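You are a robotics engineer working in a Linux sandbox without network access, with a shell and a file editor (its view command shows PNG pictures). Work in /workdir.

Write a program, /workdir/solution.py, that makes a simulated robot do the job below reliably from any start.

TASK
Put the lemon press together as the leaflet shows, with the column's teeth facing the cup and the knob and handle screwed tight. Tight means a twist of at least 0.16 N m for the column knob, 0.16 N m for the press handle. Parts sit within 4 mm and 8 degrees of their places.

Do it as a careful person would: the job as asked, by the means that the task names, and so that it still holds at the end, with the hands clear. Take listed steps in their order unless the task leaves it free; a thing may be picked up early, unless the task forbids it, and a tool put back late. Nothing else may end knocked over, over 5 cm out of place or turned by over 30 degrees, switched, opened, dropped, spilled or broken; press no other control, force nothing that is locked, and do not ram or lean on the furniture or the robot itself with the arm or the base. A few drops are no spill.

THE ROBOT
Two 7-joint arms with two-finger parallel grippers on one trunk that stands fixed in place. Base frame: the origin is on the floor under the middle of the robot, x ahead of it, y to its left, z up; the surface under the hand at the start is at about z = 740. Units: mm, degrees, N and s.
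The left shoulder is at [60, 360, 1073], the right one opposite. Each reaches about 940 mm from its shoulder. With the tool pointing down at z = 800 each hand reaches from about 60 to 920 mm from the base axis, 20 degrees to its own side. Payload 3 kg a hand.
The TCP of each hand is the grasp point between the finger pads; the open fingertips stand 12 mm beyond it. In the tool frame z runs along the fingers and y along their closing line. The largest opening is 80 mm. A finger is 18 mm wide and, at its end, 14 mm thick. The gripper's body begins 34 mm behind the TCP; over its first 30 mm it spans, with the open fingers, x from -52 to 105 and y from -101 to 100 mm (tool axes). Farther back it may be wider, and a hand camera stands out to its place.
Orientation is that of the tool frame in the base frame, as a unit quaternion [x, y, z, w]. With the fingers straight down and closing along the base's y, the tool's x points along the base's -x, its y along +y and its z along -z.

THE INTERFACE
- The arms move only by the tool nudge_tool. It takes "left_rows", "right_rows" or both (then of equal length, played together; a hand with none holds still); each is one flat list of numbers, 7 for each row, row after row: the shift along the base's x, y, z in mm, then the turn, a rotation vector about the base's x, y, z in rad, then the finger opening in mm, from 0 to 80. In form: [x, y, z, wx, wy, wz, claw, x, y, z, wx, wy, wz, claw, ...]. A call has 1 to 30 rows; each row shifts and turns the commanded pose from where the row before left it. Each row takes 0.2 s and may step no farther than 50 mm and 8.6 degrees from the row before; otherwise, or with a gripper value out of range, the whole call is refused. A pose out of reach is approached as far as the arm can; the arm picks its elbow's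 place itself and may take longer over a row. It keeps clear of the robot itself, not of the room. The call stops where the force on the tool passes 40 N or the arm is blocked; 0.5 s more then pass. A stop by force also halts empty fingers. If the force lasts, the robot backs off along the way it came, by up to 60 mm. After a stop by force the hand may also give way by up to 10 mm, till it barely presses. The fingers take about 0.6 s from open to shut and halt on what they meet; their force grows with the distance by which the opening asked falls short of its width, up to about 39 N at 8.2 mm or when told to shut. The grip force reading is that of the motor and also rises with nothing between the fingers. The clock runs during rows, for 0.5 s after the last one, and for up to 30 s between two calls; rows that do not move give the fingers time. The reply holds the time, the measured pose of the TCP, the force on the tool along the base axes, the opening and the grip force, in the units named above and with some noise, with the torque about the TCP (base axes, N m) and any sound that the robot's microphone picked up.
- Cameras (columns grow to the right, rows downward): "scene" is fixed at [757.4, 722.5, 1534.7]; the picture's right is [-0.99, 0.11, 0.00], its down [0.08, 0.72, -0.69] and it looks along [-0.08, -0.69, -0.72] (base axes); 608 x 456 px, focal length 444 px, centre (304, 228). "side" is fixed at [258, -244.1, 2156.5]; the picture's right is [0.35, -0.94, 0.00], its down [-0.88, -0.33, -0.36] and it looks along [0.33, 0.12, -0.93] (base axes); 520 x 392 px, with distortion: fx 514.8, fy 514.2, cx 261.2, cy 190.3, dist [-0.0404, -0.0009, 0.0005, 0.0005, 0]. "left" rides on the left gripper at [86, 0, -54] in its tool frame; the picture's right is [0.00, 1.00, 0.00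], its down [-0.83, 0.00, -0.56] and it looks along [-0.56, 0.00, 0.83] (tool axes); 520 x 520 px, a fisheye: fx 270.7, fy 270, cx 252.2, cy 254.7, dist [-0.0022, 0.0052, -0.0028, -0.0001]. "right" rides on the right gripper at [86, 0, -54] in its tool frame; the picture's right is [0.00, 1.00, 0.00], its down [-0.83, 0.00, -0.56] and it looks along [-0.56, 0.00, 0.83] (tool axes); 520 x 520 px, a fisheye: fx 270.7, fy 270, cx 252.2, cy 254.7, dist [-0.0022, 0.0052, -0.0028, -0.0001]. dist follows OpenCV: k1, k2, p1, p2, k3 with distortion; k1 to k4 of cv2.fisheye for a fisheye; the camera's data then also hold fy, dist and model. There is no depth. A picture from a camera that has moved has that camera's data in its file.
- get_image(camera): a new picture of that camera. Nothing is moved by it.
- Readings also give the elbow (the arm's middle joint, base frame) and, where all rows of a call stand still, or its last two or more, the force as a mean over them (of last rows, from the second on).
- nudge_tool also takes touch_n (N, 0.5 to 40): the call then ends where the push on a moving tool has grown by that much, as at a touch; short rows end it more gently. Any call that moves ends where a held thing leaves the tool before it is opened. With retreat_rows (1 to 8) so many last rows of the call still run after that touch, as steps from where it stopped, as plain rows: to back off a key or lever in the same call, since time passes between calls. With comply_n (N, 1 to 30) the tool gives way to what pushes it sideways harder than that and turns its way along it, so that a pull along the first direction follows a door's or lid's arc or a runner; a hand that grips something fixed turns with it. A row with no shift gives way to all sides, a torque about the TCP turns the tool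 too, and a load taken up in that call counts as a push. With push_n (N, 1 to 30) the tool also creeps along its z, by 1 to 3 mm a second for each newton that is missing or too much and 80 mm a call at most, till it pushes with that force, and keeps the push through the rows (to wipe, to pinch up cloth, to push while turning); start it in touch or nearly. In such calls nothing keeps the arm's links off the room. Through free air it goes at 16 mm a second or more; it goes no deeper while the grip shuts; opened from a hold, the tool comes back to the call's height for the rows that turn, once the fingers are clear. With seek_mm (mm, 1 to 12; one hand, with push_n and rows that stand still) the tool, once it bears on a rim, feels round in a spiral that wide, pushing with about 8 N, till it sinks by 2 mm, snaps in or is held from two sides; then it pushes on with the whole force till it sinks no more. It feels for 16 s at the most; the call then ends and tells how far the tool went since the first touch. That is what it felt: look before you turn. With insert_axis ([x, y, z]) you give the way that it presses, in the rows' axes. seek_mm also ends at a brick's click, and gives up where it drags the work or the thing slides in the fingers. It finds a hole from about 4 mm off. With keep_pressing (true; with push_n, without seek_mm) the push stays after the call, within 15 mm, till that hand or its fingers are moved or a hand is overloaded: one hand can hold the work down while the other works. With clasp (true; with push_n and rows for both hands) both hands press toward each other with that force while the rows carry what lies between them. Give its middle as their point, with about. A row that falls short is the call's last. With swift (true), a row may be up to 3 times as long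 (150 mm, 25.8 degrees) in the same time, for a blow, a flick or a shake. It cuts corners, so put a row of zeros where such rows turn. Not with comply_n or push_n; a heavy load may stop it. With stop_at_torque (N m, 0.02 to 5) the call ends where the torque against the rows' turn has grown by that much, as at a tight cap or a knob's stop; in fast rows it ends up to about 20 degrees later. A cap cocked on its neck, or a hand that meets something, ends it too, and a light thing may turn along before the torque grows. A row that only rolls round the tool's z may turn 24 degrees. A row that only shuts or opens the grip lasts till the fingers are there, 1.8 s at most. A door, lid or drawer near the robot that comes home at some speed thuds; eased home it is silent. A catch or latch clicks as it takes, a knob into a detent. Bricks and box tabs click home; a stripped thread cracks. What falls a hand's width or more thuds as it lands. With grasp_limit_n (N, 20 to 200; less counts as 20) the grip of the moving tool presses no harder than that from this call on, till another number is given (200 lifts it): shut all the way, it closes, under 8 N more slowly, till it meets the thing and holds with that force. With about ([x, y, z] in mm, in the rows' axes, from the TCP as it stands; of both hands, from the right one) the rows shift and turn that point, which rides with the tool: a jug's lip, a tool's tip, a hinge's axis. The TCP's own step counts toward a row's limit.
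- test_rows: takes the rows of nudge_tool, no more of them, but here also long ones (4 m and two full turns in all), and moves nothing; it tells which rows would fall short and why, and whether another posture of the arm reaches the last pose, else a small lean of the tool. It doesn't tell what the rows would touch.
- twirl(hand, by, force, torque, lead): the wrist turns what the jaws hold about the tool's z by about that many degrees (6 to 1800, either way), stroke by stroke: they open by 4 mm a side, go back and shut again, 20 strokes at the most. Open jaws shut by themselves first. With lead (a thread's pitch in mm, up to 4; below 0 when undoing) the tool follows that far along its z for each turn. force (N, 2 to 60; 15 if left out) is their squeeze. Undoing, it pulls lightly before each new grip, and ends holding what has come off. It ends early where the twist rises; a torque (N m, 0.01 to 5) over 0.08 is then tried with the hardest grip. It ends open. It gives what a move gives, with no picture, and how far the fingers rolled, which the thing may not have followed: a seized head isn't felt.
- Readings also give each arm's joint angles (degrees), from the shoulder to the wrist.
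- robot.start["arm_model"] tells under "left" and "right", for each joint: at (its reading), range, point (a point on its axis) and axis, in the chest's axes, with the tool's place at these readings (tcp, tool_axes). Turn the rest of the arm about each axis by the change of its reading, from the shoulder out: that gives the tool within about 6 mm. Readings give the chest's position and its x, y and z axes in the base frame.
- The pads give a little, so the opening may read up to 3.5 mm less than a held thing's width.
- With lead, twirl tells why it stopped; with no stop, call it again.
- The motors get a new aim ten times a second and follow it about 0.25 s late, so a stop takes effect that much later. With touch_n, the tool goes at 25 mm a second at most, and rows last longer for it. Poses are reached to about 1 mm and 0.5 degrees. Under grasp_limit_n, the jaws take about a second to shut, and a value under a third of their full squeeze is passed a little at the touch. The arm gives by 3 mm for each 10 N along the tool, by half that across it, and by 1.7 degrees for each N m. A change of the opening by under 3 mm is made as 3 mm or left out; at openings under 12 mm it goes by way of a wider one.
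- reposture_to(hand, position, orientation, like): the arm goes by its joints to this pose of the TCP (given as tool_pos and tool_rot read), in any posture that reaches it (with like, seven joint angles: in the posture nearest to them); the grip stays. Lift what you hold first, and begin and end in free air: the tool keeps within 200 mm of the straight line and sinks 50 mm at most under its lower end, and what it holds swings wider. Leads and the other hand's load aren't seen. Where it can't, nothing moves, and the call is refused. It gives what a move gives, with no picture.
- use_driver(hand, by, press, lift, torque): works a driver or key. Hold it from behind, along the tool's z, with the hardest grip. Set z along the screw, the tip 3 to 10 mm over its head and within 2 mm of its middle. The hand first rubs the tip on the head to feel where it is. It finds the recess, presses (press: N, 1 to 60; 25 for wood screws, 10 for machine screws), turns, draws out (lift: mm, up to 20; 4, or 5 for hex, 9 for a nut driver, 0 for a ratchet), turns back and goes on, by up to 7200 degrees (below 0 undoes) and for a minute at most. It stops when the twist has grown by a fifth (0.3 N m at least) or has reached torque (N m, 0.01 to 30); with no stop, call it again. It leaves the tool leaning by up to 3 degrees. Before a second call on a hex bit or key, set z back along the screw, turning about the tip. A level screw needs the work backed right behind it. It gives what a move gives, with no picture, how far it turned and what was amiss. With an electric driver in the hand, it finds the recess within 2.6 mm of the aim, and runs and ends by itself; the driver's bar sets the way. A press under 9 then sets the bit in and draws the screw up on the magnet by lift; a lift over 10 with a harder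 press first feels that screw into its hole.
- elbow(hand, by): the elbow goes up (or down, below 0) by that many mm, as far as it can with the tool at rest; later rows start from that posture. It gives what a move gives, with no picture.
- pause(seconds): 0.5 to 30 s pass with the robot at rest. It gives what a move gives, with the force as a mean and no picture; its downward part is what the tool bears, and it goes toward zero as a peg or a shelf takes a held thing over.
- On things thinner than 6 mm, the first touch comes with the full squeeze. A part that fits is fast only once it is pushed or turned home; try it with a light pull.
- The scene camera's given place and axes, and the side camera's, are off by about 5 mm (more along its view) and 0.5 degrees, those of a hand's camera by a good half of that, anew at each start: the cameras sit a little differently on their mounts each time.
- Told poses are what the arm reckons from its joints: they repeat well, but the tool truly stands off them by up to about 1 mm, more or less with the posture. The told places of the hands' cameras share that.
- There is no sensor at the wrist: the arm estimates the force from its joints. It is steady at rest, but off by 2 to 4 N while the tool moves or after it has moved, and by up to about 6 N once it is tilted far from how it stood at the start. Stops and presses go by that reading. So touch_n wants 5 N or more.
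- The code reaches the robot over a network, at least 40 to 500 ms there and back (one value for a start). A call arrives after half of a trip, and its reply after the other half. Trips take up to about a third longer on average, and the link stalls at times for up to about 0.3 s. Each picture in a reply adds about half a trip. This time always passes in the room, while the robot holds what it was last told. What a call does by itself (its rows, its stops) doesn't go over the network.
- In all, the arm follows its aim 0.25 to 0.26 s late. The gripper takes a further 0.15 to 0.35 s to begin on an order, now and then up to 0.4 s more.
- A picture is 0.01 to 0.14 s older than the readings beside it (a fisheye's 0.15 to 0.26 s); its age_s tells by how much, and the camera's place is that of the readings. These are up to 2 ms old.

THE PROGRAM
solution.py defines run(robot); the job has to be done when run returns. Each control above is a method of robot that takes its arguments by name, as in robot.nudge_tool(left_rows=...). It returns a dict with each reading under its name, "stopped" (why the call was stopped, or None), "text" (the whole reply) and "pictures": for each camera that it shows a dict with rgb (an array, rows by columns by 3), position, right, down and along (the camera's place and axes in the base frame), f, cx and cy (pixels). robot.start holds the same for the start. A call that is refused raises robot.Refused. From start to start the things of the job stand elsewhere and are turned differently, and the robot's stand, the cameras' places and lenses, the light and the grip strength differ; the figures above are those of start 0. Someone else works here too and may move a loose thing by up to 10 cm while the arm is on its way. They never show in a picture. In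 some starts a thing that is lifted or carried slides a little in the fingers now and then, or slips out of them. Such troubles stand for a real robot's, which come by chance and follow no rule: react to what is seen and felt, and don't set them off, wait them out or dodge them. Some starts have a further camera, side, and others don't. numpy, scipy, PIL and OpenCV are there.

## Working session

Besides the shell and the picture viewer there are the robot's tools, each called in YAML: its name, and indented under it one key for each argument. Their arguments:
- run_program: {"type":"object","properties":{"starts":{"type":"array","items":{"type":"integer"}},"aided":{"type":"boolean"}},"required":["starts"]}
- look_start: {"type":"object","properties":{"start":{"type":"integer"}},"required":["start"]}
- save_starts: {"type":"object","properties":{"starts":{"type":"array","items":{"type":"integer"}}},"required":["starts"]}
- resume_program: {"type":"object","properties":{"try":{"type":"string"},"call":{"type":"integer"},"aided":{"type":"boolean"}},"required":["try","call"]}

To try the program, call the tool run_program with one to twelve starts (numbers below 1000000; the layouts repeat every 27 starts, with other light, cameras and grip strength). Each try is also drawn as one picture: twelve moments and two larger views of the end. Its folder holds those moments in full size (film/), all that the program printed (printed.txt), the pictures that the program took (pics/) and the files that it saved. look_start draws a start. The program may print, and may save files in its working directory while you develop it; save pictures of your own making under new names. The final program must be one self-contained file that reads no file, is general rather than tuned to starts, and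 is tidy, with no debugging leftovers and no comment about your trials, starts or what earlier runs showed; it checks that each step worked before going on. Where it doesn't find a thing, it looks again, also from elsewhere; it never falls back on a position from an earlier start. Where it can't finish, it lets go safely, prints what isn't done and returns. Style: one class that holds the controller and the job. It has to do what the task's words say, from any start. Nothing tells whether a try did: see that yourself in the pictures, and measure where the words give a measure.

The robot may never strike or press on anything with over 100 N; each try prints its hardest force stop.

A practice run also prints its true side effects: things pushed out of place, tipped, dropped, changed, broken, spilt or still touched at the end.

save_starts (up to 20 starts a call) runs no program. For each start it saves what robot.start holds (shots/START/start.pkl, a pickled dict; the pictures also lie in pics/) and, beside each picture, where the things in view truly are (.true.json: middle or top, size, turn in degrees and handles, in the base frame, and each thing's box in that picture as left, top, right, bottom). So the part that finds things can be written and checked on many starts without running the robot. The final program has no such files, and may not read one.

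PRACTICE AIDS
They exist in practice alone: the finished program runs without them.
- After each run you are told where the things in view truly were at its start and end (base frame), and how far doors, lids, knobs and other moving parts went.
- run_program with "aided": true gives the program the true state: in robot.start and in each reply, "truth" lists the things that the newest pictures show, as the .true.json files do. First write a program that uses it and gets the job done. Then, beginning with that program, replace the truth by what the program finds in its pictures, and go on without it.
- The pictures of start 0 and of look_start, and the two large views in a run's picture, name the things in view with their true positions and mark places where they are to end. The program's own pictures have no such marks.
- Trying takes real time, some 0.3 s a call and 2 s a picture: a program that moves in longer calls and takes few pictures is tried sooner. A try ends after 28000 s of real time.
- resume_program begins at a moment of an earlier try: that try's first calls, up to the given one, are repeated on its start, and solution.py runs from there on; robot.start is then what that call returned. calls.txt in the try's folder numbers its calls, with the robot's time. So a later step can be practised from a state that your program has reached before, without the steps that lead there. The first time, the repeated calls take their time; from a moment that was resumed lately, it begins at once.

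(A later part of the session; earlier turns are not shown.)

```bash
cd /workdir; ls; ls src dev; wc -l src/*; cat mk.sh mx.sh; ls runs | tail -20
```

```text
__pycache__
at.sh
dev
lg.sh
mk.sh
mx.sh
pics
runs
shots
solution.py
src
start0
tab.txt
tools_tab.py
v.png
v2.png
v3.png
dev:
alib.py
ba.py
cams.pkl
e1.py
e10.py
e2.py
e3.py
e4.py
e5.py
e6.py
e7.py
e8.py
e9.py
ed.py
eng.py
geo.py
hook.py
mont.py
orth.py
prep.py
rp.py
sba.py
shapes_src.txt
src_v1
sv.py
t1.py
t10.py
t11.py
t12.py
t13.py
t14.py
t15.py
t16.py
t17.py
t18.py
t19.py
t2.py
t20.py
t21.py
t22.py
t23.py
t3.py
t4.py
t5.py
t6.py
t7.py
t8.py
t9.py
tr.py
x1.py
x2.py
xlib.py
z1.py
z2.py
z3.py
z4.py
z5.py
z6.py
z7.py
z8.py
z9.py

src:
10_geometry.py
20_shapes.py
25_consts.py
30_vision.py
40_search.py
50_plan.py
60_job.py
  145 src/10_geometry.py
   72 src/20_shapes.py
    5 src/25_consts.py
  176 src/30_vision.py
   94 src/40_search.py
  209 src/50_plan.py
  711 src/60_job.py
 1412 total
#!/bin/bash
cd /workdir; cat src/*.py > solution.py
[ "$1" = final ] || cat dev/hook.py >> solution.py
python3 -m py_compile solution.py && wc solution.py
#!/bin/bash
cd /workdir; cat src/*.py dev/hook.py $1 > solution.py; python3 -m py_compile solution.py
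024_start40
025_start40
026_start40
027_start40
028_start40
029_start40
030_start40
031_start27
031_start31
031_start36
031_start38
032_start31
033_start31
034_start31
035_start31
036_start27
036_start31
036_start36
036_start38
037_start31
```

```bash
cd /workdir; cat src/10_geometry* src/20_shapes* src/25_consts*
```

```text
"""Assembles the lemon press with two arms, guided by the hand cameras and by touch."""
import contextlib
import itertools
import math
from collections import Counter
from types import SimpleNamespace as Record

import cv2
import numpy as np
from scipy.spatial import ConvexHull
from scipy.spatial.transform import Rotation

HANDS = ("left", "right")
TABLE = 740.0
DOWN = np.diag([-1.0, 1.0, -1.0, 1.0])


# ---------------------------------------------------------------- poses (4 x 4 matrices, mm)

def frame(position=(0, 0, 0), turn=(0, 0, 0)):
    """The pose with this position and this rotation vector (degrees)."""
    pose = np.eye(4)
    pose[:3, :3] = Rotation.from_rotvec(np.array(turn, float), degrees=True).as_matrix()
    pose[:3, 3] = position
    return pose


def standing(x, y, z, yaw=0.0):
    return frame((x, y, z), (0, 0, yaw))


def shifted(pose, x=0.0, y=0.0, z=0.0):
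    return frame((x, y, z)) @ pose


def inverse(pose):
    return np.linalg.inv(pose)


def apply(poses, points):
    return points @ np.swapaxes(poses[..., :3, :3], -1, -2) + poses[..., None, :3, 3]


def turn_of(matrix):
    return Rotation.from_matrix(matrix[:3, :3]).as_rotvec(degrees=True)


def yaw_of(pose):
    return math.degrees(math.atan2(pose[1, 0] - pose[0, 1], pose[0, 0] + pose[1, 1]))


def tilt_of(pose):
    return math.degrees(math.acos(np.clip(pose[2, 2], -1, 1)))


def lean_of(tools):
    """How many degrees the fingers are from pointing straight down."""
    return np.degrees(np.arccos(np.clip(-tools[..., 2, 2], -1, 1)))


def wrapped(angle, period=360.0):
    return (angle + period / 2) % period - period / 2


def length(vectors):
    return np.linalg.norm(vectors, axis=-1)


def dot(a, b):
    return np.sum(a * b, -1)


def ramp(values, low, high):
    return np.clip((values - low) / (high - low), 0, 1)


def unit(vectors):
    return vectors / (length(vectors)[..., None] + 1e-9)


# ---------------------------------------------------------------- shapes

ORANGE, DARK, STEEL, WOOD, PAPER, BARE = range(6)


def loft(tone, outlines):
    """The closed surface through a loop of outlines: its triangles, and its edges with both normals."""
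    a = np.array(outlines, float)
    b, d = np.roll(a, -1, 1), np.roll(a, -1, 0)
    c = np.roll(b, -1, 0)
    normal = unit(np.cross(c - a, d - b))
    faces = np.stack([a, b, c, a, c, d], 2).reshape(-1, 3, 3)
    edges = np.stack([a, b, np.roll(normal, 1, 0), normal, a, d, np.roll(normal, 1, 1), normal], 2).reshape(-1, 4, 3)
    faces = faces[length(np.cross(faces[:, 1] - faces[:, 0], faces[:, 2] - faces[:, 0])) > 1e-3]
    edges = edges[(length(edges[:, 1] - edges[:, 0]) > 1e-3) & (np.sum(edges[:, 2] * edges[:, 3], 1) < 0.9999)]
    return Record(faces=faces, edges=edges, face_tones=np.full(len(faces), tone), edge_tones=np.full(len(edges), tone))


def turned(tone, profile, at=(0, 0), sides=32):
    """A solid of revolution; the profile lists (radius, height), going up on the outside."""
    angle = np.arange(sides) * 2 * np.pi / sides
    circle = np.c_[np.cos(angle), np.sin(angle)]
    return loft(tone, [np.c_[at + r * circle, np.full(sides, z)] for r, z in profile])


def squared(tone, profile, at=(0, 0), longer=0.0, corners=None):
    """As turned, with outlines that are rectangles: (half width in x, height), longer in y."""
    angle = np.radians(np.arange(4)[:, None] * 90 + (np.linspace(0, 90, 6) if corners else 45))
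    signs = np.array([[1, 1], [-1, 1], [-1, -1], [1, -1]])[:, None]
    arcs = np.stack([np.cos(angle), np.sin(angle)], -1)
    outlines = []
    for half, z in profile:
        radii = np.minimum(np.broadcast_to(corners or 0.0, 4), half)[:, None, None]
        points = (signs * ([half, half + longer * (half > 0)] - radii) + radii * arcs).reshape(-1, 2)
        outlines.append(np.c_[at + points, np.full(len(points), z)])
    return loft(tone, outlines)


def prism(tone, outline, bottom, top):
    """An upright prism on a convex outline that runs anticlockwise."""
    outline = np.array(outline, float)
    middle = outline * 0 + outline.mean(0)
    levels = (middle, bottom), (outline, bottom), (outline, top), (middle, top)
    return loft(tone, [np.c_[points, np.full(len(points), z)] for points, z in levels])


def box(tone, x0, x1, y0, y1, z0, z1):
    return prism(tone, [(x0, y0), (x1, y0), (x1, y1), (x0, y1)], z0, z1)


def placed(shape, pose):
    faces, edges = apply(pose, shape.faces), shape.edges @ pose[:3, :3].T
    edges[:, :2] += pose[:3, 3]
    return Record(**{**vars(shape), "faces": faces if np.linalg.det(pose) > 0 else faces[:, ::-1], "edges": edges})


def joined(*shapes):
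    return Record(**{key: np.concatenate([vars(shape)[key] for shape in shapes]) for key in vars(shapes[0])})


def wire(*paths):
    """A shape that is nothing but lines through these points."""
    ends = np.concatenate([np.stack([path[:-1], path[1:]], 1) for path in paths])
    edges = np.concatenate([ends, np.broadcast_to([[1, 0, 0], [-1, 0, 0]], ends.shape)], 1)
    return Record(faces=np.zeros((0, 3, 3)), edges=edges, face_tones=np.zeros(0, int), edge_tones=np.full(len(edges), PAPER))


def cloud(shape, pitch):
    """Points all over a shape, about a pitch apart, and their tones."""
    a, b, c = shape.faces.transpose(1, 0, 2)
    areas = length(np.cross(b - a, c - a))
    random = np.random.default_rng(0)
    index = random.choice(len(areas), int(3 * areas.sum() / pitch ** 2), p=areas / areas.sum())
    points = np.einsum("ni,nij->nj", random.dirichlet([1, 1, 1], len(index)), shape.faces[index])
    _, kept = np.unique(np.floor(points / pitch), axis=0, return_index=True)
    return points[kept], shape.face_tones[index][kept]


def both_fingers(finger, gap):
    one = placed(finger, frame((0, gap / 2, 0)))
    return joined(one, placed(one, np.diag([1.0, -1.0, 1.0, 1.0])))


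def sleeve(half, bottom, top):
    return squared(ORANGE, [(half, bottom), (half, top - 1), (half - 1, top), (10.6, top), (9.4, top - 1), (9.4, bottom)],
                   corners=1.2)


def rod(tone, radius, bottom, top, at=(0, 0), sides=24):
    return turned(tone, [(0, bottom), (radius, bottom), (radius, top), (0, top)], at, sides)


# Each part of the press stands on z = 0, turned as it is in the finished press: the cup to -y, the handle to +x.
SHAPES = dict(
    foot=joined(
        squared(ORANGE, [(0, 0), (59.5, 0), (59.5, 10), (57.5, 12), (0, 12)], (0, -45), 25, (18.8, 18.8, 42.6, 42.6)),
        sleeve(19.8, 12, 72),
        turned(ORANGE, [(32.8, 12), (32.8, 15.5), (28.4, 15.5), (28.4, 12)], (0, -70))),
    cup=turned(STEEL, [(0, 0), (26.8, 0), (27.6, 52), (27.4, 52), (26.4, 2), (0, 2)]),
    column=joined(box(STEEL, -8.8, 8.8, -8.8, 8.8, 0, 190), box(DARK, -13.8, 13.8, -13.8, 13.8, 76.5, 83),
                  rod(STEEL, 3.7, 189, 202, sides=16)),
    arm=joined(sleeve(17.8, 0, 26), box(ORANGE, -11.8, 11.8, -28, -16, 0, 11.2),
               turned(ORANGE, [(46, 0), (46, 11.7), (35.9, 11.7), (35.9, 0)], (0, -70))),
    funnel=joined(
        turned(STEEL, [(0, 0), (13.8, 0), (13.8, 3.3), (35, 23), (35, 35.2), (41, 35.2), (41, 48.8), (40.4, 48.8),
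                       (40.4, 38), (33.4, 38), (33.4, 23), (10, 4), (0, 4)]),
        box(DARK, 40, 63.7, -6.8, 6.8, 38.4, 48)),
    strainer=turned(STEEL, [(0, 0), (37.2, 0), (37.2, 2), (19.4, 2), (19.9, 12), (17.3, 21), (10, 29), (0, 36)]),
    spring=turned(DARK, [(17.6, 1.5), (17.6, 33.7), (14.8, 33.7), (14.8, 1.5)]),
    head=joined(
        sleeve(18.6, 0, 33.8),
        squared(ORANGE, [(0, 23.8), (8.8, 23.8), (8.8, 34.3), (7.3, 35.8), (0, 35.8)], (0, -49.7), 23, 2),
        turned(STEEL, [(0, 0), (34.3, 0), (32.7, 9), (27.5, 18), (18.4, 25), (0, 28)], (0, -70)),
        placed(rod(ORANGE, 15, 17, 52.1), frame((0, 0, 16.8), (0, 90, 0))),
        rod(STEEL, 10, 28, 35, (41, 0), 16), rod(STEEL, 3.6, 34, 47, (41, 0), 16)),
    knob=turned(DARK, [(0, 0), (14.9, 0), (14.9, 15.8), (10.5, 20), (0, 20)]),
    handle=joined(
        turned(STEEL, [(0, 0), (9.5, 0), (9.5, 13.9), (4.9, 20.6), (4.9, 65), (0, 65)], sides=24),
        turned(DARK, [(0, 62.6), (9.1, 62.6), (12.8, 66.8), (12.8, 111.2), (9.6, 115), (0, 115)])),
    block=box(WOOD, -75, 75, -40, 40, 0, 36),
    leaflet=placed(prism(PAPER, [(-94.4, 0), (96, 0), (80.7, 264.6)], -215, 215), frame(turn=[120 / math.sqrt(3)] * 3)))
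LIDDED = dict(cup=rod(STEEL, 27.6, 0, 52), spring=rod(DARK, 17.6, 0, 34))
CLOUDS = {name: cloud(shape, 3)[0] for name, shape in SHAPES.items()}
IN_BLOCK = dict(column=standing(-35, 0, 6, 90), handle=standing(40, 0, 36))

# The hand, in the tool frame.
FINGER = joined(box(DARK, -9, 9, 0, 14.5, -10, 12), box(PAPER, -10.5, 10.5, 8, 21, -20, -8),
                box(PAPER, -10.5, 10.5, 14, 27, -36, -18))
PALM = box(PAPER, -21, 21, -102, 102, -60, -34)
HAND = joined(PALM, box(PAPER, -32, 32, -104, 104, -115, -60), box(PAPER, -53, -20, -16, 16, -90, -34),
              box(DARK, 70, 106, -15, 15, -82, -40), box(DARK, 25, 80, -15, 15, -100, -55),
              box(PAPER, -45, 45, -88, 88, -200, -110))
FINGER_LINES = wire(
    [(8.68, 1.5, 8.95), (8.68, 14.4, 8.95), (8.68, 14.4, -5.5)], [(8.68, 9.39, 8.95), (8.68, 9.39, -6)],
    [(7, 7.99, -6.58), (-8.09, 7.99, -6.58), (-8.09, 1, -6.58)], [(9.75, 8.84, -9), (9.75, 17.15, -22)],
    [(9.75, 15.78, -8), (9.75, 25.52, -23), (9.75, 25.5, -33)], [(-9.75, 9.04, -8), (-9.75, 13.78, -17)])
CAMERA_MOUNT = np.array([[0, -0.827, -0.5622, 86.5], [1, 0, 0, 0], [0, -0.5622, 0.827, -54.6], [0, 0, 0, 1]])
IMAGE_CIRCLE = 290
CREASE = math.cos(math.radians(50))
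CLEAR_EDGE = 0.18
ORANGENESS = 0.25
TOOTH_PITCH = 6.0
```

```bash
cd /workdir; cat src/30_vision* src/40_search*
```

```text
# ---------------------------------------------------------------- fitting a shape to pictures

def to_pixels(view, points):
    """Where points of the base frame appear in a fisheye view."""
    local = (points - view.eye[:3, 3]) @ view.eye[:3, :3]
    off_axis = np.hypot(local[..., 0], local[..., 1]) + 1e-9
    angle = np.arctan2(off_axis, local[..., 2])
    scale = angle * np.polyval([*view.dist[::-1], 1], angle ** 2) / off_axis
    return local[..., :2] * scale[..., None] * view.focal + view.centre


def in_picture(view, pixels, margin=4):
    inside = np.all((pixels > margin) & (pixels < np.array(view.rgb.shape[1::-1]) - 1 - margin), -1)
    return inside & (length(pixels - view.centre) < IMAGE_CIRCLE - margin)


def sample(image, pixels):
    pixels = pixels.astype(np.float32)
    return cv2.remap(image, pixels[..., 0], pixels[..., 1], cv2.INTER_LINEAR, borderMode=cv2.BORDER_REPLICATE)


def hidden(eye, points, faces):
    """Which points lie behind any of the triangles."""
    rays = (points - eye).astype(np.float32)
    a, b, c = (faces - eye).astype(np.float32).transpose(1, 0, 2)
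    volume = np.sum(a * np.cross(c, b), 1)
    a, b, c, volume = (array[volume > 0] for array in (a, b, c, volume))
    u, v, w = (rays @ np.cross(p, q).T for p, q in ((b, a), (c, b), (a, c)))
    return np.any((u >= 0) & (v >= 0) & (w >= 0) & (u + v + w > volume), 1)


def visible_edges(shape, view, blockers):
    """Evenly spread points on the outline and the creases of a placed shape, with their normals in the picture."""
    eye = view.eye[:3, 3]
    start, end, first, second = shape.edges.transpose(1, 0, 2)
    facing = [np.sum(normal * (eye - start), 1) > 0 for normal in (first, second)]
    outline = facing[0] != facing[1]
    chosen = np.flatnonzero(outline | (facing[0] & (np.sum(first * second, 1) < CREASE)))
    run = np.r_[0, np.cumsum(length(to_pixels(view, end[chosen]) - to_pixels(view, start[chosen])))]
    spacing = max(3.0, run[-1] / 500)
    marks = np.arange(spacing / 2, run[-1], spacing)
    slot = np.searchsorted(run, marks) - 1
    index, share = chosen[slot], (marks - run[slot]) / np.diff(run)[slot]
    points = start[index] + share[:, None] * (end - start)[index]
    outward = unit(first + second)[index]
    pixels = to_pixels(view, points)
    seen = in_picture(view, pixels)
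    seen[seen] = ~hidden(eye, (points + 0.4 * outward)[seen], np.concatenate([shape.faces, *blockers]))
    along = unit(to_pixels(view, points + 0.1 * unit(end - start)[index]) - pixels)
    normals = np.c_[-along[:, 1], along[:, 0]]
    normals *= np.where(np.sum(normals * (to_pixels(view, points + 0.1 * outward) - pixels), 1) < 0, -1, 1)[:, None]
    tones = np.where(outline[index], shape.edge_tones[index], -1)
    return Record(points=points[seen], pixels=pixels[seen], normals=normals[seen], tones=tones[seen],
                  index=index[seen], share=share[seen], whole=len(points))


def orangeness(colour):
    return (colour[..., 0] - colour[..., 1]) / (colour[..., 0] + 20)


def edge_strength(view, edges, reach):
    """How much the picture looks like the wanted edge, in half pixels across each edge point."""
    steps = np.arange(-2 * reach - 2, 2 * reach + 3) / 2
    across = edges.pixels[:, None] + steps[:, None] * edges.normals[:, None]
    along = (edges.normals @ [[0, 1], [-1, 0]])[:, None]
    colour = sum(sample(view.rgb, across + side * along) for side in (-1.2, 0, 1.2)) / 3
    rise = (colour[:, 4:] - colour[:, :-4]) + (colour[:, 3:-1] - colour[:, 1:-3])
    strength = length(rise) / (colour.mean((1, 2))[:, None] + 25)
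    dark, orange = edges.tones == DARK, edges.tones == ORANGE
    strength[dark] *= np.where(rise[dark].sum(-1) > 0, 1, 0.3)
    strength[orange] *= np.where(orangeness(colour[orange, :-4]) > ORANGENESS, 1, 0.3)
    return strength


def saturated(strength):
    return strength ** 2 / (strength ** 2 + CLEAR_EDGE ** 2)


def nearest_edge(strength):
    """For each row, the offset (pixels) of the best peak near the middle, and how clear it is."""
    before, peak, after = strength[:, :-2], strength[:, 1:-1], strength[:, 2:]
    offsets = (np.arange(peak.shape[1]) - peak.shape[1] // 2) / 2
    merit = ((peak >= before) & (peak > after)) * np.sqrt(peak) * np.exp(-(offsets / 2.5) ** 2)
    best = np.arange(len(peak)), merit.argmax(1)
    finer = (before - after)[best] / np.minimum((before - 2 * peak + after)[best], -1e-6) / 4
    found = merit[best] > 0
    return (offsets[best[1]] + finer) * found, saturated(peak[best]) * found


def edge_slopes(view, edges, axes):
    """Pixels that each edge point moves across itself for a mm or a degree along or about the axes."""
    arms = edges.points - axes[:3, 3]
    motions = [np.broadcast_to(axis, arms.shape) for axis in axes[:3, :3].T]
    motions += [np.radians(np.cross(axis, arms)) for axis in axes[:3, :3].T]
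    moved = to_pixels(view, edges.points + 0.05 * np.array(motions))
    return np.sum((moved - edges.pixels) * edges.normals, -1).T / 0.05


def search_step(slopes, strength, reach):
    """The step, in spreads of the prior, that lays most edge points on edges; tried on a lattice."""
    _, sizes, directions = np.linalg.svd(slopes / math.sqrt(len(slopes)), full_matrices=False)
    spans = np.minimum(2.5 * sizes, reach)
    pitch = 0.8
    while np.prod(2 * (spans // pitch) + 1) > 6000:
        pitch *= 1.1
    ticks = [np.arange(-(span // pitch), span // pitch + 1) * pitch / (size + 1e-9) for span, size in zip(spans, sizes)]
    steps = np.array(list(itertools.product(*ticks))) @ directions
    merit = np.sqrt(saturated(strength)).astype(np.float32)
    merit = cv2.GaussianBlur(merit, (0, 1), pitch) - cv2.GaussianBlur(merit, (0, 1), 8 + 2 * pitch)
    merit[:, [0, -1]] = 0
    some = np.arange(0, len(slopes), 1 + len(slopes) // 500)
    slots = np.clip(np.rint(2 * (steps @ slopes[some].T + reach)), 0, 4 * reach).astype(np.int32)
    return steps[np.argmax(merit[some, slots].mean(1) - 0.004 * np.sum(steps ** 2, 1))]


def fit(sights, axes, spread, reach):
    """Finds the motion that lays a shape's edges on those of the pictures.

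    Each sight is a view, the shape as it is expected, and the triangles that may hide it. The spread tells
    how far the shape may be off: mm along the axes and degrees about them. Edges are sought within reach pixels.
    """
    spread, state = np.array(spread, float), np.zeros(6)
    result = Record(motion=np.eye(4), match=0.0, seen=0.0)
    for span in [reach] * (reach > 4) + [max(4, reach // 2)] * (reach > 12) + [4] * 4:
        slopes, strength, whole = [], [], 0
        for view, shape, blockers in sights:
            edges = visible_edges(placed(shape, result.motion), view, blockers)
            whole += edges.whole
            if len(edges.points):
                slopes.append(edge_slopes(view, edges, axes) * spread)
                strength.append(edge_strength(view, edges, span))
        if sum(map(len, slopes)) < 15:
            return Record(motion=np.eye(4), match=0.0, seen=0.0)
        slopes, strength = np.concatenate(slopes), np.concatenate(strength)
        if span > 4:
            state = state + search_step(slopes, strength, span)
        else:
            offsets, clearness = nearest_edge(strength)
            step = np.zeros(6)
            for scale in (1.5, 1.0, 0.7, 0.6):
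                agree = clearness / (1 + ((offsets - slopes @ step) / scale) ** 2) ** 2
                weighted = slopes.T * agree / 1.2 ** 2
                step = np.linalg.solve(weighted @ slopes + np.eye(6), weighted @ offsets - state)
            state = state + step
            result.match = np.mean(np.sqrt(clearness) * np.exp(-(offsets - slopes @ step) ** 2 / 1.5))
            result.seen = len(slopes) / whole
        result.motion = axes @ frame(*(state * spread).reshape(2, 3)) @ inverse(axes)
    return result


def light_on(view, points, blockers):
    """The logarithm of the brightness at these points; NaN where the view does not show them."""
    pixels = to_pixels(view, points)
    seen = in_picture(view, pixels) & ~hidden(view.eye[:3, 3], points, np.concatenate(blockers))
    return np.where(seen, np.log(sample(view.rgb, pixels[None])[0].mean(-1) + 20), np.nan)


def teeth(view, column, blockers):
    """How clearly the column's side to -y shows teeth: over 1 if it does, NaN if the view cannot tell."""
    heights = np.arange(108, 168, 0.5)
    points = apply(column, np.c_[0 * heights, 0 * heights - 9.5, heights])
    ends = to_pixels(view, points[[0, -1]])
    if dot(unit(view.eye[:3, 3] - points[0]), -column[:3, 1]) < 0.35 or length(ends[1] - ends[0]) < 44:
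        return np.nan
    light, window = light_on(view, points, blockers), np.hanning(len(points))
    ripple = (light - light @ window / window.sum()) * window
    return abs(np.mean(ripple * np.exp(2j * np.pi * heights / TOOTH_PITCH))) / 0.01


def mouth(view, cup, blockers):
    """The same for the cup's top: its mouth shows streaks of light, whereas its bottom is plain."""
    points = apply(cup, np.array([(x, y, 52.5) for x in range(-14, 15, 4) for y in range(-14, 15, 4)]))
    if dot(unit(view.eye[:3, 3] - points[0]), cup[:3, 2]) < 0.15:
        return np.nan
    return light_on(view, points, blockers).std() / 0.05

# ---------------------------------------------------------------- searching the table by colour

CELL, LAYER, LAYERS = 4.0, 8.0, 26
GRID = np.stack(np.meshgrid(np.arange(500, 1120, CELL), np.arange(-660, 700, CELL), indexing="ij"), -1)


def grid_at(height):
    return np.dstack([GRID, np.full(GRID.shape[:2], TABLE + height)])


def tone_map(view):
    """How much each pixel looks like each tone, judged against the table's own colour; last, whether it counts."""
    own = np.zeros(view.rgb.shape[:2], np.uint8)
    outline = to_pixels(view, apply(view.tool, cloud(joined(PALM, both_fingers(FINGER, view.gap)), 3)[0]))
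    columns, rows = outline[in_picture(view, outline, 0)].astype(int).T
    own[rows, columns] = 1
    free = 1.0 - cv2.dilate(own, np.ones((13, 13)))
    logs = np.log(cv2.blur(view.rgb, (2, 2)) + 4)
    table = to_pixels(view, grid_at(0)[15:95, 50:-50])
    counts = in_picture(view, table) & (sample(free, table) > 0.5)
    red, green, blue = (logs - np.median(sample(logs, table)[counts], 0)).transpose(2, 0, 1)
    light = (red + green + blue) / 3
    orange, grey = ramp(red - green, 0.12, 0.3), ramp(blue - red, 0.15, 0.4)
    bare = (1 - orange) * (1 - grey) * ramp(light, -0.75, -0.45)
    tones = [orange, grey * ramp(light, 0.0, -0.35), grey * ramp(light, -0.7, -0.1), bare * ramp(light, 0.05, 0.3),
             grey * ramp(light, -0.1, 0.3), bare, np.ones_like(bare)]
    return (np.dstack(tones) * free[..., None]).astype(np.float32)


def tone_volume(views):
    """For each tone, layer and cell over the table, how well the views agree that it has this tone."""
    maps = [tone_map(view) for view in views]
    layers = []
    for layer in range(LAYERS):
        seen = []
        for view, tones in zip(views, maps):
            pixels = to_pixels(view, grid_at(layer * LAYER))
            nearness = ramp(length(GRID - view.eye[:2, 3]), 750, 250) * in_picture(view, pixels)
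            seen.append((sample(tones, pixels) * nearness[..., None]).astype(np.float32))
        total = sum(seen)
        agreed = total[..., :-1] / (total[..., -1:] + 0.1)
        agreed[..., BARE] = np.sqrt(agreed[..., BARE])
        layers.append(agreed)
    return np.ascontiguousarray(np.transpose(layers, (3, 0, 1, 2)))


def table_top(volume):
    """The cells of the grid that lie on the table."""
    bare = cv2.erode((volume[BARE, 0] > 0.85).astype(np.uint8), np.ones((3, 3)))
    outlines = cv2.findContours(bare, cv2.RETR_EXTERNAL, cv2.CHAIN_APPROX_SIMPLE)[0]
    corners = cv2.boxPoints(cv2.minAreaRect(max(outlines, key=cv2.contourArea)))
    return cv2.fillConvexPoly(bare * 0, np.rint(corners).astype(np.int32), 1) > 0


def top_view(shape):
    """What a shape shows from above: for each tone some points, with bare table round about."""
    points, tones = cloud(shape, 2)
    order = np.argsort(-points[:, 2])
    cells, first = np.unique(np.rint(points[order, :2] / 3).astype(int), axis=0, return_index=True)
    points, tones = points[order[first]], tones[order[first]]
    corner = cells.min(0) - 6
    covered = np.zeros(np.ptp(cells, axis=0) + 13, np.uint8)
    covered[tuple((cells - corner).T)] = 1
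    distance = cv2.distanceTransform(1 - covered, cv2.DIST_L2, 3)
    rim = (np.argwhere((distance > 1.5) & (distance < 3.5)) + corner) * 3.0
    groups = {tone: points[(tones == tone) & (points[:, 2] < (LAYERS - 1) * LAYER)] for tone in set(tones)}
    groups[BARE] = np.c_[rim, np.zeros(len(rim))]
    random = np.random.default_rng(0)
    return {tone: random.permutation(group)[:90] for tone, group in groups.items() if len(group) > 8}


def likely_places(volume, shape, yaws, free, count):
    """The poses on the free part of the table at which the colours suit the shape best."""
    groups = top_view(shape)
    margin = int(max(length(group[:, :2]).max() for group in groups.values()) / CELL) + 2
    padded = {tone: np.pad(volume[tone] * (free | (tone == BARE)), [(0, 0)] + [(margin, margin)] * 2) for tone in groups}
    rows, columns = free.shape
    scores = np.ones((len(yaws), rows, columns), np.float32)
    for score, yaw in zip(scores, yaws):
        for tone, group in groups.items():
            cells = np.rint(apply(standing(0, 0, 0, yaw), group) / [CELL, CELL, LAYER]).astype(int) + [margin, margin, 0]
            score *= sum(padded[tone][k, i:i + rows, j:j + columns] for i, j, k in cells) / len(cells)
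    places = []
    for _ in range(count):
        turn, i, j = np.unravel_index(scores.argmax(), scores.shape)
        places.append(standing(*GRID[i, j], TABLE, yaws[turn]))
        scores[abs(wrapped(yaws - yaws[turn])) < 45, max(i - 5, 0):i + 6, max(j - 5, 0):j + 6] = 0
    return places


def nearest(views, pose):
    """The four views that see a place on the table best."""
    return sorted(views, key=lambda view: length(view.eye[:3, 3] + 150 * view.eye[:3, 2] - pose[:3, 3]))[:4]
```

```bash
cd /workdir; cat src/50_plan*
```

```text
# ---------------------------------------------------------------- reach and room

SHOULDERS = dict(left=np.array([60, 360, 1073]), right=np.array([60, -360, 1073]))
SIDE = dict(left=1, right=-1)
UPPER_ARM, FOREARM = 327, 393
MARGINS = ((20, 12, 0.7), (12, 6, 2.0), (4, -2, np.inf))      # sideways, upward, and the cost of coming nearer
HAND_POINTS = cloud(HAND, 14)[0]
HAND_CORNERS = np.array([(106, 0, -40), (106, 0, -82), (-53, 0, -34), (0, 102, -34), (0, -102, -34)])
FINGERTIPS = np.array([(x, y, 12) for x in (-9, 9) for y in (-30, 30)])
BOWL = cloud(turned(PAPER, [(0, -60), (34, -50), (53, -28), (60, 0), (0, 0)], sides=12), 22)[0]


def posture(hand, tools):
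    """The arm with its elbow up: the wrist's centre, its span from the shoulder, its bend, and its roll off centre."""
    axis = tools[..., :3, 2]
    flange = tools[..., :3, 3] - 207 * axis
    back = SHOULDERS[hand] - flange
    back = unit(back - axis * dot(back, axis)[..., None])
    wrist = flange + 88 * back
    span, line = length(SHOULDERS[hand] - wrist), unit(SHOULDERS[hand] - wrist)
    cosine = np.minimum((span ** 2 + FOREARM ** 2 - UPPER_ARM ** 2) / (2 * span * FOREARM), 1)[..., None]
    forearm = cosine * line + np.sqrt(1 - cosine ** 2) * unit([0, 0, 1] - line * line[..., 2:])
    bend = np.degrees(np.arctan2(dot(forearm, back), -dot(forearm, axis)))
    roll = np.degrees(np.arctan2(dot(back, tools[..., :3, 1]), dot(back, tools[..., :3, 0])))
    return Record(wrist=wrist, span=span, forearm=forearm, inward=SIDE[hand] * np.cross(back, axis), bend=bend,
                  roll=wrapped(roll + 45 * SIDE[hand]))


def strain(hand, tools):
    """A cost that grows as the arm nears the end of its reach, of its wrist's bend or of its roll."""
    arm = posture(hand, tools)
    shares = np.array([ramp(arm.span, 665, 718), ramp(arm.bend, 20, -12), ramp(abs(arm.roll), 100, 152)])
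    return np.where(shares.max(0) < 1, np.tensordot([3, 2, 2], shares ** 2, 1), np.inf)


def lowest(poses, points):
    return (poses[..., 2, :3] @ points.T).min(-1) + poses[..., 2, 3]


def reach_cost(hand, tools, rise):
    """The cost of coming down to these poses from a little higher up."""
    cost = (strain(hand, tools) + strain(hand, shifted(tools, z=rise))) * 0.7 + lean_of(tools) / 40
    return np.where(lowest(tools, HAND_CORNERS) > TABLE + 2, cost, np.inf)


def forearm_points(hand, tools):
    """The underside of the wrist and the forearm, with the elbow up. They bulge towards the robot's middle."""
    arm = posture(hand, tools)
    return np.concatenate([(arm.wrist + along * arm.forearm + aside * arm.inward)[..., None, :] + BOWL
                           for along, aside in ((0, 0), (0, 72), (80, 70), (160, 45), (240, 0))], -2)


def body_points(hand, tools, gap):
    """Points on the fingers, on the hand and on the forearm."""
    return apply(tools, cloud(both_fingers(FINGER, gap), 6)[0]), apply(tools, HAND_POINTS), forearm_points(hand, tools)


def cells_of(points):
    cells = np.clip(np.rint((points[..., :2] - GRID[0, 0]) / CELL).astype(int), 0, np.array(GRID.shape[:2]) - 1)
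    return cells[..., 0], cells[..., 1]


def height_map(poses):
    heights = np.zeros(GRID.shape[:2], np.float32)
    for name, pose in poses.items():
        points = apply(pose, CLOUDS[name])
        np.maximum.at(heights, cells_of(points), points[:, 2].astype(np.float32))
    return heights


def widened(heights, margin):
    return cv2.dilate(heights, cv2.getStructuringElement(cv2.MORPH_ELLIPSE, (2 * round(margin / CELL) + 1,) * 2))


def crowding(groups, heights):
    """A cost for each pose that grows as its groups of points come near the things of a height map."""
    cost = 0.0
    limits = [np.maximum(widened(heights, sideways) + upward, TABLE + 1) for sideways, upward, _ in MARGINS]
    for points in groups:
        cells = cells_of(points)
        for limit, (*_, price) in zip(limits, MARGINS):
            cost = cost + np.where(np.any(points[..., 2] < limit[cells], -1), price, 0)
    return cost


def room_about(points, taken):
    """For each group of points, how far it keeps from the cells that are taken."""
    return cv2.distanceTransform((~taken).astype(np.uint8), cv2.DIST_L2, 5)[cells_of(points)].min(-1) * CELL


def lattice(xs, ys, yaws):
    return np.array([standing(x, y, TABLE, yaw) for x in xs for y in ys for yaw in yaws])


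def between(hand, start, goal, step, turn_step=7.0):
    """Evenly spaced poses from start to goal, turning the way round that the wrist allows."""
    roll = posture(hand, goal).roll - posture(hand, start).roll
    yaw = roll + wrapped(yaw_of(goal @ inverse(start)) - roll)
    rest = turn_of(inverse(frame(turn=(0, 0, yaw)) @ start) @ goal)
    shift = (goal - start)[:3, 3]
    count = max(1, math.ceil(length(shift) / step), math.ceil((abs(yaw) + length(rest)) / turn_step))
    shares = np.linspace(0, 1, count + 1)
    way = np.array([frame(turn=(0, 0, share * yaw)) @ start @ frame(turn=share * rest) for share in shares])
    way[:, :3, 3] = start[:3, 3] + shares[:, None] * shift
    return way


def rows_along(way, gap):
    steps = [[*(b - a)[:3, 3], *np.radians(turn_of(b @ inverse(a))), gap] for a, b in zip(way, way[1:])]
    return [float(number) for step in steps for number in step]


# ---------------------------------------------------------------- the parts, in the leaflet's order

def grasps(point, yaws, steepest):
    """Tool poses in a part's frame: at this point, with these yaws, leaning about the fingers' closing line."""
    return np.array([standing(*point, yaw) @ DOWN @ frame(turn=(0, lean, 0))
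                     for yaw in yaws for lean in range(-steepest, steepest + 1, 12)])


def part(width, holds, base=None, seat=(0, 0, 0), entry=0, slack=3, is_round=False, let_go=0, touch=7):
    """How a part is handled.

    It is gripped across its width and lowered onto its base. The seat is its place in the foot's frame. Entry and
    let_go are heights over the seat: where it meets its base, and where the hand is done lowering it, within slack.
    """
    return Record(width=width, opening=min(80, width + 22), holds=holds, base=base, seat=frame(seat), entry=entry,
                  slack=slack, is_round=is_round, let_go=let_go, touch=touch)


ANY_YAW, SQUARE, ALONG, ACROSS = range(0, 360, 15), range(0, 360, 90), (0, 180), (90, 270)
ON_THE_RING = np.concatenate([standing(0, -70, 0, angle) @ grasps((41, 0, 14), ACROSS, 24) for angle in range(-210, 31, 15)])
PARTS = dict(
    foot=part(39.6, grasps((0, 0, 55), SQUARE, 36), touch=24),
    cup=part(54.5, grasps((0, 0, 40), ANY_YAW, 72), "foot", (0, -70, 12), 4, 2, True),
    column=part(17.8, grasps((0, 0, 176), SQUARE, 72), "foot", (0, 0, 12), 60),
    arm=part(10, ON_THE_RING, "column", (0, 0, 95), 119, 5),
    funnel=part(13.6, grasps((54, 0, 46), ALONG, 48), "arm", (0, -70, 72), 35, 5),
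    strainer=part(36, grasps((0, 0, 24), ANY_YAW, 48), "funnel", (0, -70, 110), 12, 5, True),
    spring=part(35, grasps((0, 0, 33), ANY_YAW, 72), "column", (0, 0, 122), 92, 8, True, 19),
    head=part(17.8, grasps((0, -30, 37), ACROSS, 48), "column", (0, 0, 157), 57, 6),
    knob=part(29.5, grasps((0, 0, 16), ANY_YAW, 72), "column", (0, 0, 202), 12, 2, True, 8),
    handle=part(25.2, grasps((0, 0, 100), ANY_YAW, 72), "head", (41, 0, 192), 12, 2.5, True, 5.5))
STEPS = list(PARTS)
SCREWED = ("knob", "handle")
SELF_RIGHTING = ("cup", "spring", "knob")                       # squat enough to stand up when let go aslant
DETOUR = {**dict.fromkeys(PARTS, 12.0), "column": 25.0}         # the cost of setting a part down on the way
HARD, TOO_HARD = 7.0, 13.0                                      # costs of a grasp
FOOTPRINT = cloud(box(ORANGE, -60, 60, -130, 40, 0, 1), 14)[0]
JOLTED = dict(                                                  # how a part may lie off its seat after a jolt
    funnel=[standing(0, 0, 0, yaw) for yaw in (-40, -27, -14, 14, 27, 40)],
    strainer=[standing(0, 0, 24.5, yaw) @ frame(turn=(0, tilt, 0)) @ frame((0, 0, -18))
              for tilt in (15, 26, 37) for yaw in range(0, 360, 30)])


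def spins(name, pitch):
    """The turns about its own axis that leave a part as it is."""
    return np.array([standing(0, 0, 0, yaw) for yaw in range(0, 360 if PARTS[name].is_round else 1, pitch)])


def grounded(name, pose):
    """A part that is turned like this pose, on z = 0 and with its middle over the origin."""
    points = apply(pose, CLOUDS[name])
    return shifted(pose, *-points[:, :2].mean(0), -points[:, 2].min())


def rests(name):
    """The ways in which a part that has fallen over may lie: on each side of its hull that is under its middle."""
    middle = CLOUDS[name].mean(0)
    planes = ConvexHull(SHAPES[name].faces.reshape(-1, 3)).equations
    downs, heights = planes[:, :3], -planes @ [*middle, 1]
    overhang = ((middle + downs * heights[:, None]) @ downs.T + planes[:, 3]).max(1)
    found = [np.array([0, 0, -1.0])]
    for down in downs[[index for index in np.argsort(heights) if overhang[index] < 0.3]]:
        down = np.array([length(down[:2]), 0, down[2]]) if PARTS[name].is_round else down
        if max(dot(down, other) for other in found) < 0.9:
            found.append(down)
    turns = [Rotation.align_vectors([[0, 0, -1]], [down])[0] for down in found[1:]]
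    return [grounded(name, frame(turn=turn.as_rotvec(degrees=True))) for turn in turns]


def stances(name, pose):
    """The ways in which a part may be set down: upright and, if it lies, also aslant or as it is."""
    tilt = tilt_of(pose)
    if tilt < 45:
        return np.eye(4)[None]
    lying = standing(0, 0, 0, -math.degrees(math.atan2(pose[1, 2], pose[0, 2]))) @ pose
    tilts = (tilt, 28) if name in SELF_RIGHTING else (tilt,)
    return np.array([np.eye(4)] + [grounded(name, frame(turn=(0, left - tilt, 0)) @ lying) for left in tilts])


def seat_of(name, poses):
    """Where a part belongs, going by the pose of its base."""
    spec = PARTS[name]
    return poses[spec.base] @ inverse(PARTS[spec.base].seat) @ spec.seat


def without(poses, *names):
    return {name: pose for name, pose in poses.items() if name not in names}


def at_turn_of(name, poses, site):
    """The things as they will stand when a part's turn has come."""
    return {**poses, **{earlier: site @ PARTS[earlier].seat for earlier in STEPS[:STEPS.index(name)]}}


def cheapest(plans, at_most):
    return min([at_most] + [plan.cost for plan in plans[:1]])
```

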